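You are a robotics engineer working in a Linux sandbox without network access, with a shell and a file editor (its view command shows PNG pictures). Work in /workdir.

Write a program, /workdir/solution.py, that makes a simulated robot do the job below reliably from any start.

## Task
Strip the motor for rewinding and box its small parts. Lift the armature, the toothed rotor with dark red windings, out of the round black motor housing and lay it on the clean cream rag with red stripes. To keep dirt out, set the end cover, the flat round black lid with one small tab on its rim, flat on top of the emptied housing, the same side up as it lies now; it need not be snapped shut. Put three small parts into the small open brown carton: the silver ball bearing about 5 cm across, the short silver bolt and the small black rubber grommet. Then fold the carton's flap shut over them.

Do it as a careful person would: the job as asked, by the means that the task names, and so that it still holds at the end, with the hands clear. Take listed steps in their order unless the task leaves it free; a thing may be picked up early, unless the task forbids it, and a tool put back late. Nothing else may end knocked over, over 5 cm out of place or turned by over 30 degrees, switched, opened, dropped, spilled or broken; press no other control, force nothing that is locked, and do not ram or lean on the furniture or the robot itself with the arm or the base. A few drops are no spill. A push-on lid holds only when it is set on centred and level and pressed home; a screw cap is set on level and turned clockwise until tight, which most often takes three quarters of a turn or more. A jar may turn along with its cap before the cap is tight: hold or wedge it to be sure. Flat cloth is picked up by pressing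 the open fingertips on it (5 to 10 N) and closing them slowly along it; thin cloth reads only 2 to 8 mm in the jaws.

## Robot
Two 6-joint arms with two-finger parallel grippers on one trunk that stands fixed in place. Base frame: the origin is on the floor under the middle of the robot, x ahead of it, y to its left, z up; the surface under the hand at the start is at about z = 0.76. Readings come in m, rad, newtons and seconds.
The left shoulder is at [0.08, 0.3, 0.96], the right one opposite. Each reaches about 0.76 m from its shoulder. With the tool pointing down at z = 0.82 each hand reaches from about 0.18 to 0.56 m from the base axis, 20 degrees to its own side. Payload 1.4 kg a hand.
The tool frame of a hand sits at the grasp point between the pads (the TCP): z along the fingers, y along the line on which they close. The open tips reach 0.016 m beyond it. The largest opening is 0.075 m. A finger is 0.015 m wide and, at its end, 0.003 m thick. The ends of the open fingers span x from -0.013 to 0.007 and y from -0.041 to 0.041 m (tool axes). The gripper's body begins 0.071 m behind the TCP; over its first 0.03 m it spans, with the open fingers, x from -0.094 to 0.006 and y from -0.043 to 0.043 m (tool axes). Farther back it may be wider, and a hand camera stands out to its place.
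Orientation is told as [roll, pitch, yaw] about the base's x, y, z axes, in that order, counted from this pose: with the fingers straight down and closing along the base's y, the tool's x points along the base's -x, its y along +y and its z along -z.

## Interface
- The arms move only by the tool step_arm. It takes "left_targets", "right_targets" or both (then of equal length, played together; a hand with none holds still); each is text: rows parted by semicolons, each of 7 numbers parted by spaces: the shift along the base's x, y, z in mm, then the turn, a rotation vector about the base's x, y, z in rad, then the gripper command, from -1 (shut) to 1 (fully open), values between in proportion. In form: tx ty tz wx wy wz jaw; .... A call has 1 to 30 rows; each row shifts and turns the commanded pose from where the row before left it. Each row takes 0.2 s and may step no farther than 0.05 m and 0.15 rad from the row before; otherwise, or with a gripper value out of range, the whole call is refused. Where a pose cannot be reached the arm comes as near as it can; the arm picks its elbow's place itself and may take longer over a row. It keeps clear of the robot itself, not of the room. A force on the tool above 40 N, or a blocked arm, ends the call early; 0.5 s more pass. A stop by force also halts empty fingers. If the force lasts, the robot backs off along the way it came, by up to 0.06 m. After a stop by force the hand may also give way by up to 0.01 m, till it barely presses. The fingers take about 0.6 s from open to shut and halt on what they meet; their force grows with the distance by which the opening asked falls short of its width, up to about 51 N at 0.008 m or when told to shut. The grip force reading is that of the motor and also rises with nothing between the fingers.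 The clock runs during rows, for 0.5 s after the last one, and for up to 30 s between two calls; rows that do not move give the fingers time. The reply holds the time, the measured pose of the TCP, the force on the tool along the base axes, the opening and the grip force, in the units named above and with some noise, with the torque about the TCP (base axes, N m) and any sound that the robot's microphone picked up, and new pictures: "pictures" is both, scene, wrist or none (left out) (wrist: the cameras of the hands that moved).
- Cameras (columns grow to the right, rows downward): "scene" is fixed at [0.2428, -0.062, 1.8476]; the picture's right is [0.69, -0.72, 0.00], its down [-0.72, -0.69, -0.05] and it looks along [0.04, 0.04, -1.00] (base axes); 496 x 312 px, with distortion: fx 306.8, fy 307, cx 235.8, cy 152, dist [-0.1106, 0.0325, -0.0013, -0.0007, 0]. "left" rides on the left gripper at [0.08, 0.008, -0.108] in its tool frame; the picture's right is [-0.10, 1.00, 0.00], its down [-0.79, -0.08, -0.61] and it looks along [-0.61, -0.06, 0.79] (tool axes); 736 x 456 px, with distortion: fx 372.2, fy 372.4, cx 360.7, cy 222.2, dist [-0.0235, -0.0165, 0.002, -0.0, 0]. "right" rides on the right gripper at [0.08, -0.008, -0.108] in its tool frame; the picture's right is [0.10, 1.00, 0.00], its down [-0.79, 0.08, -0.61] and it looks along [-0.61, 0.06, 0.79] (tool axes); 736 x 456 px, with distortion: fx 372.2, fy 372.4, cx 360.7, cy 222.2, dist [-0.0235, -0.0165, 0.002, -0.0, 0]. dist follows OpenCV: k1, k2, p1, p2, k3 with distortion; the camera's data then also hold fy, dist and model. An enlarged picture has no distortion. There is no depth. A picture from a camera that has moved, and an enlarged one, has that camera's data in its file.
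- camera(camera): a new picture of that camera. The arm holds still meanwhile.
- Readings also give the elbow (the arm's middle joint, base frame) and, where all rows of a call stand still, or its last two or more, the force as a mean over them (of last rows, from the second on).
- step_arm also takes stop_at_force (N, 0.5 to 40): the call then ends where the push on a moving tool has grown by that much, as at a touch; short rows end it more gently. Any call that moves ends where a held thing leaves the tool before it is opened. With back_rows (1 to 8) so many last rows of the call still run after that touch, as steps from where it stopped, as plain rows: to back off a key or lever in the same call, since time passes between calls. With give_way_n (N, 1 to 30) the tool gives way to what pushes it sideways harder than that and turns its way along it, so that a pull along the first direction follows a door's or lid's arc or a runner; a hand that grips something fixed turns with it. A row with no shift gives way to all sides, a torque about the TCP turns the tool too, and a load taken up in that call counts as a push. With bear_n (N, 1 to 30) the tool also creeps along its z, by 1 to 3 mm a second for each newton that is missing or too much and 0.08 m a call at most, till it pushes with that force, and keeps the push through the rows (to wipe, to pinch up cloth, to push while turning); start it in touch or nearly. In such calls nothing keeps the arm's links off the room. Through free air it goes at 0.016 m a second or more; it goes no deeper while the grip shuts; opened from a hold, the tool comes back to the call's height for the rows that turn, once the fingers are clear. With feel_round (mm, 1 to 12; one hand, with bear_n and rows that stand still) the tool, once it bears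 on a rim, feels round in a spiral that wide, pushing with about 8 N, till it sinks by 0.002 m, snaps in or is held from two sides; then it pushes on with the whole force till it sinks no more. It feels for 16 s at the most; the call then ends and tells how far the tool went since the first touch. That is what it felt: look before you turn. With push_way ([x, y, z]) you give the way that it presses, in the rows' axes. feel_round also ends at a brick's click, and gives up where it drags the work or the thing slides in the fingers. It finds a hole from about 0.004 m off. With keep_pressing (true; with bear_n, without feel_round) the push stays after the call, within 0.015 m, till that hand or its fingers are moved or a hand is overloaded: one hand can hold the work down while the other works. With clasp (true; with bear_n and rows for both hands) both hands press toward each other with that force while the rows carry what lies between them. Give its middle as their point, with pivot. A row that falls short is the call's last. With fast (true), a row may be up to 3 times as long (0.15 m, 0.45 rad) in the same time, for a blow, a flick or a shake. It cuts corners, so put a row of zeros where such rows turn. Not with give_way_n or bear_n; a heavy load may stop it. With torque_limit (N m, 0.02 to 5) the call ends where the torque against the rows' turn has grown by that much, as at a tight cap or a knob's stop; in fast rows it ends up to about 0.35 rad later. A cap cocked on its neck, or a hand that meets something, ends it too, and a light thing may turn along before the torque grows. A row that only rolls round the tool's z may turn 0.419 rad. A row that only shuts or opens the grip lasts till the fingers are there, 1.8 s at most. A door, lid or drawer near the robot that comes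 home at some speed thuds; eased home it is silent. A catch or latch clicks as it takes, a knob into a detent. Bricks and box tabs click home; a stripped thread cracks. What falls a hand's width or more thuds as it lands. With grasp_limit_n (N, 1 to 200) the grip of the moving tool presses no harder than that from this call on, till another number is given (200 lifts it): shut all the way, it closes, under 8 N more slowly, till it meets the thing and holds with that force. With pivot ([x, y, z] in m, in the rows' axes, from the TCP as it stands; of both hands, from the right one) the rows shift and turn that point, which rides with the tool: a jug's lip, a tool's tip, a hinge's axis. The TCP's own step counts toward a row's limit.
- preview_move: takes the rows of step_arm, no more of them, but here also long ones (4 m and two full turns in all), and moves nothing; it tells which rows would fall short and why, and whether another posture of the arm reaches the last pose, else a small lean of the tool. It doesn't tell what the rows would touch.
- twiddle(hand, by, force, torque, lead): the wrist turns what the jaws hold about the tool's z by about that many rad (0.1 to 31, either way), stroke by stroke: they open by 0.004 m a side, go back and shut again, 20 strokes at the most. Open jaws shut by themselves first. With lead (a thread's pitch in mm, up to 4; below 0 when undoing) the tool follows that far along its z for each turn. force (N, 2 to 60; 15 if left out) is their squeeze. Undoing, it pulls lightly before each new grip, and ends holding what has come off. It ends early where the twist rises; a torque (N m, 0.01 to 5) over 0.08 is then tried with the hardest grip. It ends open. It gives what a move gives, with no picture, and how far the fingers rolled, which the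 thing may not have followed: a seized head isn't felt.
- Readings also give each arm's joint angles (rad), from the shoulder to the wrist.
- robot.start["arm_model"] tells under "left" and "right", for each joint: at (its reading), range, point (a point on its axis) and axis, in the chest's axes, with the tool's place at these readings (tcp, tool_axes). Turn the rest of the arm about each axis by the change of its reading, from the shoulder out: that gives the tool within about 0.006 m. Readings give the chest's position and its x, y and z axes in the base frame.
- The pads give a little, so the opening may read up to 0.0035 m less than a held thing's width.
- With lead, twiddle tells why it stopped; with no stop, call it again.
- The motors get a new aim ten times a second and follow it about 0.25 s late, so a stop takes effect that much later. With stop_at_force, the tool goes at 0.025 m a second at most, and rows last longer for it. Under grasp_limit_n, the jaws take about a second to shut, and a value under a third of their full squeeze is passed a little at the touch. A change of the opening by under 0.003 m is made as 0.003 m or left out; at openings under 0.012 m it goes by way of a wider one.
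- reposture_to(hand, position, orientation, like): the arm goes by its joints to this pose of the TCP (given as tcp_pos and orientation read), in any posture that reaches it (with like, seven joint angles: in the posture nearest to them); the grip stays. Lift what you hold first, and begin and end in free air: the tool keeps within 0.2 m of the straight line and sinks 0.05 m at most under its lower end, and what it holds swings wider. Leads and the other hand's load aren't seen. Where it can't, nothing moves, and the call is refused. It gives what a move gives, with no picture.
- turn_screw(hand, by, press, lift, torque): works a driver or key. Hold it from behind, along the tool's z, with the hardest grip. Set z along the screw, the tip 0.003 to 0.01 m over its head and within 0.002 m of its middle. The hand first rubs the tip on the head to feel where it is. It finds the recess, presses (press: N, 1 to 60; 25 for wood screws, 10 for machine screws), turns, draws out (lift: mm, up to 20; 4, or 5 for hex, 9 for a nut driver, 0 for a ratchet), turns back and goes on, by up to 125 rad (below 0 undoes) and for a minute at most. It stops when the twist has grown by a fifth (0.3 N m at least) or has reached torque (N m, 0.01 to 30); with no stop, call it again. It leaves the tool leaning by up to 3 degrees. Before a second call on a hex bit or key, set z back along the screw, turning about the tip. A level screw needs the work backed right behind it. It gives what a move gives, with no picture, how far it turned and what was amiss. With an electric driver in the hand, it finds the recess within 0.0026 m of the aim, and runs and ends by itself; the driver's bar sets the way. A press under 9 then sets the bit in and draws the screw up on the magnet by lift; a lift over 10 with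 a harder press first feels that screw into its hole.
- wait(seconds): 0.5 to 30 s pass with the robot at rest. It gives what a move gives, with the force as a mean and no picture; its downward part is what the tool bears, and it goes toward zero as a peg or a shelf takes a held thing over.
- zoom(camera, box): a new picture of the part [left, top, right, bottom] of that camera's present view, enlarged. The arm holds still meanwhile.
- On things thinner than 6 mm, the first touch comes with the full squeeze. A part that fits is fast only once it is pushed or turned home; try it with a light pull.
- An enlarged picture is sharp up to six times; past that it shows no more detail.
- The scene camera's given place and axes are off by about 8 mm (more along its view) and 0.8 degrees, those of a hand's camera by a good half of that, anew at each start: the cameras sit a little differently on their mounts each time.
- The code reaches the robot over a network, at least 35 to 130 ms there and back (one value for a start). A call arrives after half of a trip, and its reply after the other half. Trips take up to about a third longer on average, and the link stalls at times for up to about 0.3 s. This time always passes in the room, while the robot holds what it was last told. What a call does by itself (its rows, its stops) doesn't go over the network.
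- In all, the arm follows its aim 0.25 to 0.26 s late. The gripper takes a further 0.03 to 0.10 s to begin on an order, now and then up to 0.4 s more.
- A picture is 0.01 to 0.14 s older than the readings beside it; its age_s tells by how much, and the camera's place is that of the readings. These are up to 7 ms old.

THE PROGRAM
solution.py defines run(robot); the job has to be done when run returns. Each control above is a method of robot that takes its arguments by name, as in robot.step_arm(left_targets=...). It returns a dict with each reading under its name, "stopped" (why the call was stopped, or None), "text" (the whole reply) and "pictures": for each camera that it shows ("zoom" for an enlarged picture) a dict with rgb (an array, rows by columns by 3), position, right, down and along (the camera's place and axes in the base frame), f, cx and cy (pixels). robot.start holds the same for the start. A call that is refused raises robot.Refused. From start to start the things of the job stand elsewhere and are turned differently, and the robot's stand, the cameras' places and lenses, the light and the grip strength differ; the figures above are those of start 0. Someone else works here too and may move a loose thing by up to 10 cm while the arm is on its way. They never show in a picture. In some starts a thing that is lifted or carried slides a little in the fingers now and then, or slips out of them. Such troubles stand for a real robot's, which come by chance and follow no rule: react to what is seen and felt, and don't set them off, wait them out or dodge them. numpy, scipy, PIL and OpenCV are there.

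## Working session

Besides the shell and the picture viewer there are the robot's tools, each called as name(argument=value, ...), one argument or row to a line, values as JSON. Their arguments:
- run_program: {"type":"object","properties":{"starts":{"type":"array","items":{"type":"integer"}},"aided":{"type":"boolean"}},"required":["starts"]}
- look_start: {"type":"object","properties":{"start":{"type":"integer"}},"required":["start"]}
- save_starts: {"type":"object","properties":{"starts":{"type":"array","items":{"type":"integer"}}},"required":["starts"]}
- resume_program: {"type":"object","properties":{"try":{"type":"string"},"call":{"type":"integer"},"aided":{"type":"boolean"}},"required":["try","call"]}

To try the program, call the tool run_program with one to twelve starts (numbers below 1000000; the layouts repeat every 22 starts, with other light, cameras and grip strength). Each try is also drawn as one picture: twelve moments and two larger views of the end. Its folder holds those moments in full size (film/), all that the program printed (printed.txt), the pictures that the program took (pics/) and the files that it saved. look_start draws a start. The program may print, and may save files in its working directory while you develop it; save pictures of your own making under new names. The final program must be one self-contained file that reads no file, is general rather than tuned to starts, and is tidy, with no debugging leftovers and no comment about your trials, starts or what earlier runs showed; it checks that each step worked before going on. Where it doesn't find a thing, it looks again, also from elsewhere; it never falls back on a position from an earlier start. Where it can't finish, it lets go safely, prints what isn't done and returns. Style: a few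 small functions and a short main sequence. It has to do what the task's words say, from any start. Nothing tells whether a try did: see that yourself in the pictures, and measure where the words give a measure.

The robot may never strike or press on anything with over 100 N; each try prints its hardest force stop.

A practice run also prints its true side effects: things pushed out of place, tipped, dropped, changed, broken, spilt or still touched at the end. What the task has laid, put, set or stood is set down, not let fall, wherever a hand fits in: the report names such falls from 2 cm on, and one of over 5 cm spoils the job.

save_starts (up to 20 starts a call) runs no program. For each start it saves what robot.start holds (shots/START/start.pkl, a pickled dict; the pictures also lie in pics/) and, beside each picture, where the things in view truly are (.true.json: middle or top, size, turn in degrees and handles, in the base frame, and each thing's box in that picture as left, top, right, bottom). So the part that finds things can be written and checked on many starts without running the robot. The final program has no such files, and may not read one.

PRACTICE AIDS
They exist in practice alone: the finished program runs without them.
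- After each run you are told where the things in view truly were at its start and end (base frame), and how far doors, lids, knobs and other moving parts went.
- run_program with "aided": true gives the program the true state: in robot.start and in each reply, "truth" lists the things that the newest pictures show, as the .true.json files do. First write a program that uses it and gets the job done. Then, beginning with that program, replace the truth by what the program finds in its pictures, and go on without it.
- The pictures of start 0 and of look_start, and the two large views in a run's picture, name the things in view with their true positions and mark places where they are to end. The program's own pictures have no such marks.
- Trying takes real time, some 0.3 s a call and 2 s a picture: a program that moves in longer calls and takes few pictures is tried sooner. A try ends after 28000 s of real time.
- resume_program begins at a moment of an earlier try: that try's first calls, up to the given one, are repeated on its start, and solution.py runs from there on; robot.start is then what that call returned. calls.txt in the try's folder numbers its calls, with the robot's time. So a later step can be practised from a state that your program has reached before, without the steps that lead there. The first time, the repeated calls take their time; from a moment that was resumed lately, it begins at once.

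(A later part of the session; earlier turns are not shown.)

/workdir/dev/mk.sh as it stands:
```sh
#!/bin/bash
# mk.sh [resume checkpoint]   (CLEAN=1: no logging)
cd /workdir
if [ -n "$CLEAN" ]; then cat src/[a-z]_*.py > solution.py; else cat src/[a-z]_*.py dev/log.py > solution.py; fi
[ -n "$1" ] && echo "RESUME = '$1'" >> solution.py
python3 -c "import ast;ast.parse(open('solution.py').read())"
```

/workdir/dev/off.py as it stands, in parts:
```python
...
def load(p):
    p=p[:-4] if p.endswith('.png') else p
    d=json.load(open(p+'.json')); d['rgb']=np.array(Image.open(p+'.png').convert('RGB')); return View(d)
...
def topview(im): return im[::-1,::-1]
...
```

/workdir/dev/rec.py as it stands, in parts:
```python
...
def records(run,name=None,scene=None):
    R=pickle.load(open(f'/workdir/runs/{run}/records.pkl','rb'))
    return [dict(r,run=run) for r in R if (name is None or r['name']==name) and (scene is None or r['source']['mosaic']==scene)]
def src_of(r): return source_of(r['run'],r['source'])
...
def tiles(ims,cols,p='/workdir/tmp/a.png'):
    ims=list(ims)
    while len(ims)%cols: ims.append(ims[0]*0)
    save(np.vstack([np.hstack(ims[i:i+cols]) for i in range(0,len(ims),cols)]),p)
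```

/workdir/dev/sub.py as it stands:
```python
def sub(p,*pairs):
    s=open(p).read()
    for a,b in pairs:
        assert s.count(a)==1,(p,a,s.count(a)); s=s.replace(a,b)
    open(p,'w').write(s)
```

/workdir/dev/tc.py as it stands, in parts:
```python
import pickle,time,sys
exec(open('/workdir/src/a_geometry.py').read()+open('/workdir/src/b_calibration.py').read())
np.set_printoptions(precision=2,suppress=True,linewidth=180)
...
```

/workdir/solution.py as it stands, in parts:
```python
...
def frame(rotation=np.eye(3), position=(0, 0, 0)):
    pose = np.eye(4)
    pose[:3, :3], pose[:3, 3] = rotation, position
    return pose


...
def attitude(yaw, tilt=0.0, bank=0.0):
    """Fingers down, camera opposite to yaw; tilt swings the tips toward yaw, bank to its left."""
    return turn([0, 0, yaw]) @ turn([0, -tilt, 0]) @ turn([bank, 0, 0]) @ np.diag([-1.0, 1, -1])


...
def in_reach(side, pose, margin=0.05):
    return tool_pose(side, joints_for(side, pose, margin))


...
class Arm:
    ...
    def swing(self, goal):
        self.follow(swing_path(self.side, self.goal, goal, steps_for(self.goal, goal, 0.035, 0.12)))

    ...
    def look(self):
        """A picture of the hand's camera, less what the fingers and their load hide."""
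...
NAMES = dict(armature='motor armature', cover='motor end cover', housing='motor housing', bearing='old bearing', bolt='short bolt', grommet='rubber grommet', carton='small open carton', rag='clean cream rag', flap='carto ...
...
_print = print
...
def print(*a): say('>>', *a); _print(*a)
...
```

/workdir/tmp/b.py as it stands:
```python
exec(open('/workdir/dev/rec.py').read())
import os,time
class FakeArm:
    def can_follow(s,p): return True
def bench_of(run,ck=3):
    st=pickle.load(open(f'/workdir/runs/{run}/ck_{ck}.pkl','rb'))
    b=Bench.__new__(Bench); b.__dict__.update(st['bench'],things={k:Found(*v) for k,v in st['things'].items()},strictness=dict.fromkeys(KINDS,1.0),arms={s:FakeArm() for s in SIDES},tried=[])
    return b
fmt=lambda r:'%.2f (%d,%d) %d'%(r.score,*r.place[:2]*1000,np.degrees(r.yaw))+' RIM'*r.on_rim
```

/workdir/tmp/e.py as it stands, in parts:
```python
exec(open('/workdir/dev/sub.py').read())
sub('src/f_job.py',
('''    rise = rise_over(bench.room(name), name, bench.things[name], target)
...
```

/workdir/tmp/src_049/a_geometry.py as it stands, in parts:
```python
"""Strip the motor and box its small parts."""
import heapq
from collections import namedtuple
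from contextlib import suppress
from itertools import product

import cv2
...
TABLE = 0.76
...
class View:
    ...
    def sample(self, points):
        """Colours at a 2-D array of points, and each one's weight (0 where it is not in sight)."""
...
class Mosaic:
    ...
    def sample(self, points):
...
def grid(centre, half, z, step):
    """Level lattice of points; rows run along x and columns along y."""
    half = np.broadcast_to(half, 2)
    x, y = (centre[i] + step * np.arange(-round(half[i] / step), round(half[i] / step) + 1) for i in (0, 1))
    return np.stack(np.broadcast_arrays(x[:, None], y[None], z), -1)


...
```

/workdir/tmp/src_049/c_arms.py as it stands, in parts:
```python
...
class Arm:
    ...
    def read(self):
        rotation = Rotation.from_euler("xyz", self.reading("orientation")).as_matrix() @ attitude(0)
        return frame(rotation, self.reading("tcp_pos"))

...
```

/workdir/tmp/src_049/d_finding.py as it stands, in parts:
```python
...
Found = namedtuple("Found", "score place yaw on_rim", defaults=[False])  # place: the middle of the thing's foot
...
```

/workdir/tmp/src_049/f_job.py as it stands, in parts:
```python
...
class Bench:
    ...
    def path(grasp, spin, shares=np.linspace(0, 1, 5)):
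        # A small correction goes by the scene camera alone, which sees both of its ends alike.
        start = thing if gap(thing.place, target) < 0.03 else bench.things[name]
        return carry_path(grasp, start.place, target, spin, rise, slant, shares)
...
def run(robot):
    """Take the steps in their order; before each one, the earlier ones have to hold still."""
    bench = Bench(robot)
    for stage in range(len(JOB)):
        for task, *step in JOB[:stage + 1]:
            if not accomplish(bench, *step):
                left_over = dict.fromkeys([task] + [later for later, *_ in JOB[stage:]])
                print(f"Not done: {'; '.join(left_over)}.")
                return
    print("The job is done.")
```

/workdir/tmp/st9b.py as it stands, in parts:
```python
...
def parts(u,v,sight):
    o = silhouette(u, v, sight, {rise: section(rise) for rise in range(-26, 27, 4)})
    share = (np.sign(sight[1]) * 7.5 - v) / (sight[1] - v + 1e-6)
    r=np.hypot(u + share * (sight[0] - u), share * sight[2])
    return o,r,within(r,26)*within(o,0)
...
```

View /workdir/tmp/a.png

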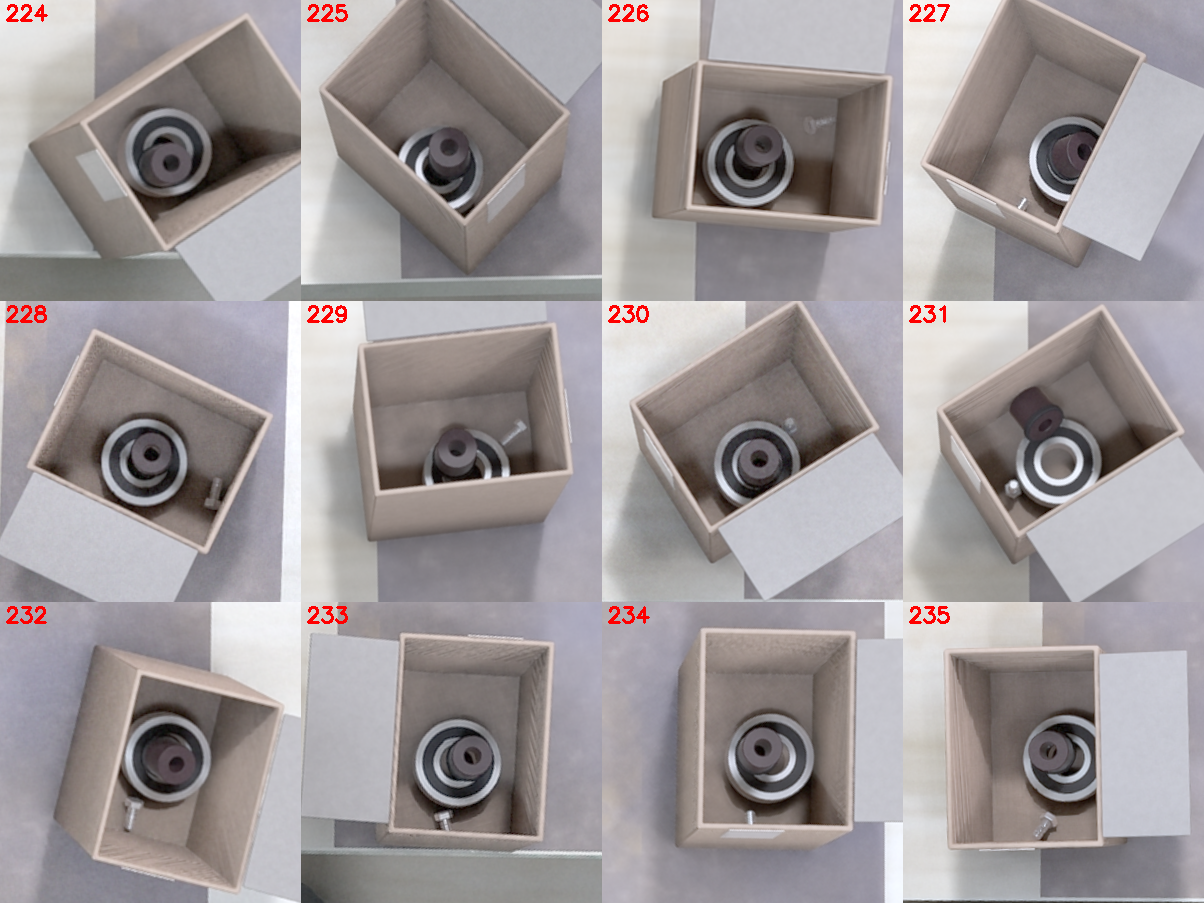

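```bash
cd /workdir && grep -A14 "PICK bolt" runs/049_start224/log.txt | tail -12 | cut -c1-150; cat > tmp/t8.py <<'E'
exec(open('/workdir/tmp/b.py').read())
run=sys.argv[1]
ims=[src_of(r).rgb[0:330,200:560] for r in records(run,'t_carton')[::2]]
ims=[cv2.resize(np.clip((im/255.)**0.6*255,0,255),None,fx=1.6,fy=1.6) for im in ims[-2:]]
tiles(ims,2)
E
python3 tmp/t8.py 049_start224
```

```text
[326  436]    right bolt 0.76 [-1  2] 0
[331  443] touch miss [-2.8 -0.8  0.4] [-0.3  0.5  0.4] steps 1 [-2.6 -0.6  0.8] [-3.7, -3.6, 2.4] [1.6, 1.8, 4.9]
[332  444] jaws 0 -> 0.0092 56.6 miss [1.6 1.4 0.2] [ 0.3 -0.4  0.1]
[335  448] way right cost 0.72 slope 0.20 detail None joints [ 0.49  0.35  1.64  1.13 -0.2   1.45]
[337  451]    right carton 0.52 [ 3 -2] 0
[337  451]    right carton 0.52 [ 3 -2] 0
[347  467] jaws 0.0152 -> 0.0152 0.1 miss [-0.5  0.3 -1.2] [-0.  -0.1 -0.1]
[372  481] way right cost 0.54 slope 0.65 detail None joints [ 0.76  1.18  0.86  0.46 -0.04  0.05]
[373  481] way left cost 0.00 slope 0.00 detail 0.0 joints [-0.45  1.    1.12  1.02  0.    1.65]
[374  481] way left cost 0.00 slope 0.00 detail 0.0 joints [-0.45  1.    1.12  1.02  0.    1.65]
[374  481] PICK grommet
[377  502]    left grommet 0.90 [3 2] 0
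```

View /workdir/tmp/a.png

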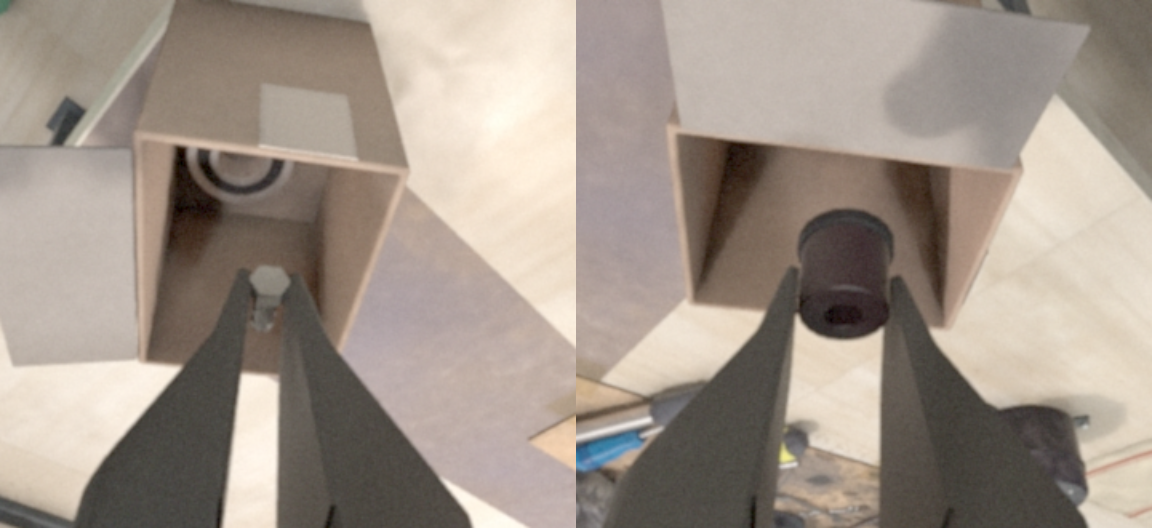

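```bash
cd /workdir && cat > tmp/t9.py <<'E'
exec(open('/workdir/tmp/b.py').read())
run=sys.argv[1]; st=pickle.load(open(f'runs/{run}/ck_4.pkl','rb')); c=Found(*st['things']['carton']); ims=[]
for r in records(run,'rag',True)[-5:-1]:
    s=src_of(r); col,w=s.sample(grid(c.place,0.07,TABLE+0.02,0.00045))
    im=topview(np.clip((col/s.wood)**0.55*240,0,255)).astype(np.uint8).copy(); cv2.putText(im,str(r['n']),(5,20),0,0.7,(255,0,0),2); ims.append(im)
tiles(ims,4)
E
python3 tmp/t9.py 049_start224
```

```text
(no output)
```

View /workdir/tmp/a.png

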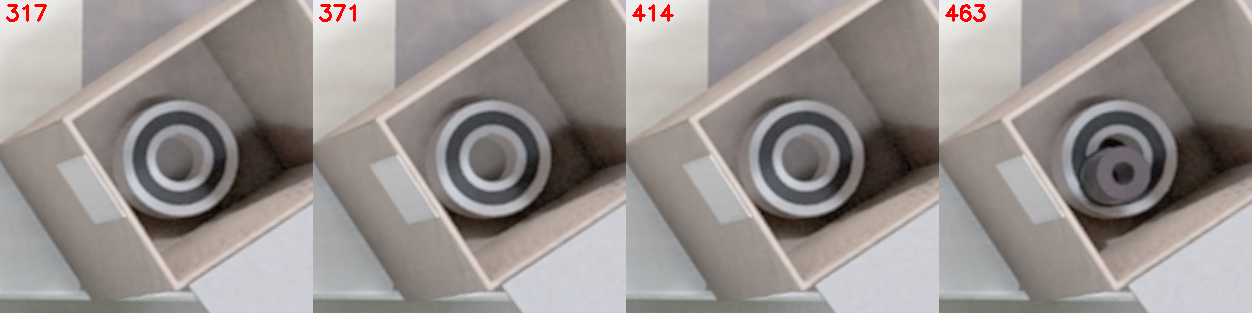

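```bash
cd /workdir && dev/mk.sh 049_start224/ck_4.pkl && cat >> solution.py <<'E'
def accomplish(b, *a):
    arm, c = b.arms['right'], b.things['carton']
    for yaw, tilt, dx in ((0, -0.4, 0.03), (1.4, -0.3, 0.03), (-1.4, -0.3, 0.0)):
        R = attitude(yaw, tilt)
        eye = c.place + [dx, 0, 0.32]
        arm.swing(in_reach('right', frame(R, eye - R @ [0.08, 0, -0.108]))); arm.width = 0.075; arm.look()
        _print([(t['name'], t['centre']) for t in arm.reply.get('truth', []) if t['name'] in NAMES.values()])
    return False
E
grep "STEP 4" runs/049_start224/log.txt
```

```text
[463  602] == STEP 4 fold the flap shut
```

resume_program(
  try="049_start224",
  call=463,
  aided=true,
)

```text
start 224: the program ran to its end; ended at 622 s after 6 calls; force stops 0; side effects: none; picture: runs/050_start224/film.png
truly, at the start (base frame, m): motor armature middle [0.53, 0.23, 0.797], turned -90.0 degrees; clean cream rag middle [0.473, 0.438, 0.761], its own corners [[0.366, 0.535, 0.761], [0.375, 0.338, 0.761], [0.573, 0.345, 0.762], [0.565, 0.542, 0.761]], 100% lying open; motor end cover middle [0.571, 0.05, 0.774], turned -90.0 degrees; motor housing middle [0.53, 0.224, 0.783], turned -90.0 degrees; old bearing middle [0.397, 0.284, 0.767], turned -44.0 degrees; small open carton middle [0.38, -0.122, 0.817], turned 124.0 degrees; rubber grommet middle [0.521, 0.133, 0.771], turned -173.0 degrees; short bolt middle [0.381, 0.197, 0.764], turned -26.0 degrees; carton flap middle [0.325, -0.16, 0.881], turned to 11.7 degrees (shut 180.0, open 0.0); compressor shaft middle [0.704, 0.347, 0.904], turned to -0.0 degrees (shut 0.0, open 360.0); compressor pulley seat middle [0.704, 0.347, 0.863], turned to 0.0 degrees (shut 0.0, open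 360.0); air-con compressor middle [0.722, 0.345, 0.833], turned -90.0 degrees; small pry bar middle [0.775, 0.291, 0.767], turned 4.0 degrees; grey screwdriver middle [0.748, 0.061, 0.776], turned -13.0 degrees; extension bar middle [0.748, 0.101, 0.768], turned -22.0 degrees; small spanner middle [0.81, 0.238, 0.765], turned -30.0 degrees
truly, at the end (base frame, m): motor armature middle [0.451, 0.44, 0.793], turned -90.0 degrees; clean cream rag middle [0.472, 0.438, 0.761], its own corners [[0.366, 0.534, 0.761], [0.375, 0.337, 0.761], [0.572, 0.345, 0.762], [0.564, 0.541, 0.761]], 100% lying open; motor end cover middle [0.536, 0.23, 0.82], turned -90.0 degrees; motor housing middle [0.525, 0.225, 0.783], turned -89.0 degrees; old bearing middle [0.379, -0.133, 0.771], turned 29.0 degrees; small open carton middle [0.38, -0.122, 0.817], turned 124.0 degrees; rubber grommet middle [0.37, -0.128, 0.79], turned -141.0 degrees; short bolt middle [0.361, -0.084, 0.768], turned 110.0 degrees; carton flap middle [0.324, -0.159, 0.881], turned to 11.7 degrees (shut 180.0, open 0.0); grey screwdriver middle [0.748, 0.061, 0.776], turned -13.0 degrees
truly, parts that move: carton flap turns from 180 (shut) to 0 (open) degrees: 11.7 at the start, 11.7 to 11.7 on the way, 11.7 at the end; compressor shaft turns from 0 (shut) to 360 (open) degrees: -0 at the start, -0 to -0 on the way, -0 at the end; compressor pulley seat turns from 0 (shut) to 360 (open) degrees: 0 at the start, 0 to 0 on the way, 0 at the end
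[('motor armature', [0.451, 0.44, 0.793]), ('clean cream rag', [0.472, 0.438, 0.761]), ('motor end cover', [0.536, 0.23, 0.82]), ('motor housing', [0.525, 0.225, 0.783]), ('old bearing', [0.379, -0.133, 0.771]), ('small open carton', [0.38, -0.122, 0.817]), ('rubber grommet', [0.37, -0.128, 0.79]), ('short bolt', [0.361, -0.084, 0.768]), ('carton flap', [0.324, -0.159, 0.881])]
[('motor armature', [0.451, 0.44, 0.793]), ('clean cream rag', [0.472, 0.438, 0.761]), ('motor end cover', [0.536, 0.23, 0.82]), ('motor housing', [0.525, 0.225, 0.783]), ('old bearing', [0.379, -0.133, 0.771]), ('small open carton', [0.38, -0.122, 0.817]), ('rubber grommet', [0.37, -0.128, 0.79]), ('short bolt', [0.361, -0.084, 0.768]), ('carton flap', [0.324, -0.159, 0.881])]
[('motor armature', [0.451, 0.44, 0.793]), ('clean cream rag', [0.472, 0.438, 0.761]), ('motor end cover', [0.536, 0.23, 0.82]), ('motor housing', [0.525, 0.225, 0.783]), ('old bearing', [0.379, -0.133, 0.771]), ('small open carton', [0.38, -0.122, 0.817]), ('rubber grommet', [0.37, -0.128, 0.79]), ('short bolt', [0.361, -0.084, 0.768]), ('carton flap', [0.324, -0.159, 0.881])]
Not done
cpu 0
```

```bash
cd /workdir && python3 - <<'E'
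import sys; sys.path.insert(0,'dev')
from sub import sub
sub('src/a_geometry.py',('''"""Strip the motor and box its small parts."""
''','''"""Strip the motor and box its small parts.

The hand cameras are first matched to the scene camera, which tells where the arms truly are. The things are then
found by their shapes. Each step is planned round what stands on the table, and repeated until a new look shows it done.
"""
'''))
sub('src/f_job.py',('before each one, the earlier ones have to hold still.','before each one, the earlier ones are checked again.'))
E
CLEAN=1 dev/mk.sh; wc -l solution.py; awk 'length>124{print FILENAME": "FNR}' solution.py; python3 -m pyflakes solution.py 2>&1 | head; python3 - <<'E'
import ast,re
s=open('/workdir/solution.py').read(); t=ast.parse(s)
names=[n.name for n in ast.walk(t) if isinstance(n,(ast.FunctionDef,ast.ClassDef))]
for n in t.body:
    if isinstance(n,ast.Assign): names+=[x.id for tg in n.targets for x in ast.walk(tg) if isinstance(x,ast.Name)]
    if isinstance(n,(ast.Import,ast.ImportFrom)): names+=[a.asname or a.name for a in n.names]
print('used once only:',[n for n in names if len(re.findall(r'\b%s\b'%n,s))<2])
print('longest:',sorted(((n.end_lineno-n.lineno+1,n.name) for n in ast.walk(t) if isinstance(n,ast.FunctionDef)),reverse=True)[:6])
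E
grep -nE "open\(|pickle|truth|imread|np\.load|sleep|print\(|#" solution.py | grep -v -- "-----"
```

```text
1605 solution.py
python3.13: No module named pyflakes
used once only: []
longest: [(28, 'match_table'), (27, 'drop_in'), (26, 'calibrate'), (24, 'match'), (23, 'shut_flap'), (21, 'push_clear')]
85:# Joints: swivel, shoulder, elbow, wrist pitch, wrist yaw, roll.
631:Found = namedtuple("Found", "score place yaw on_rim", defaults=[False])  # place: the middle of the thing's foot
635:OPEN_FOLD = 0.2  # the open flap's angle over the level
636:NEAR = 0.05  # a search narrower than this follows a thing that is known to be there
893:        # A hand hides much of the flap from its own camera, so there the rim counts twice.
1102:Load = namedtuple("Load", "name points refuge")  # refuge: a tool pose at which it can be set down
1367:        # A small correction goes by the scene camera alone, which sees both of its ends alike.
1590:            print(f"Setback: {trouble}.")
1603:                print(f"Not done: {'; '.join(left_over)}.")
1605:    print("The job is done.")
```

```bash
cd /workdir && cp solution.py tmp/final_051.py && md5sum solution.py && tail -14 solution.py
```

```text
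f27361cbd64b8340b62f4fac8a0b5c00  solution.py
        bench.look_over()
    return False


def run(robot):
    """Take the steps in their order; before each one, the earlier ones are checked again."""
    bench = Bench(robot)
    for stage in range(len(JOB)):
        for task, *step in JOB[:stage + 1]:
            if not accomplish(bench, *step):
                left_over = dict.fromkeys([task] + [later for later, *_ in JOB[stage:]])
                print(f"Not done: {'; '.join(left_over)}.")
                return
    print("The job is done.")
```

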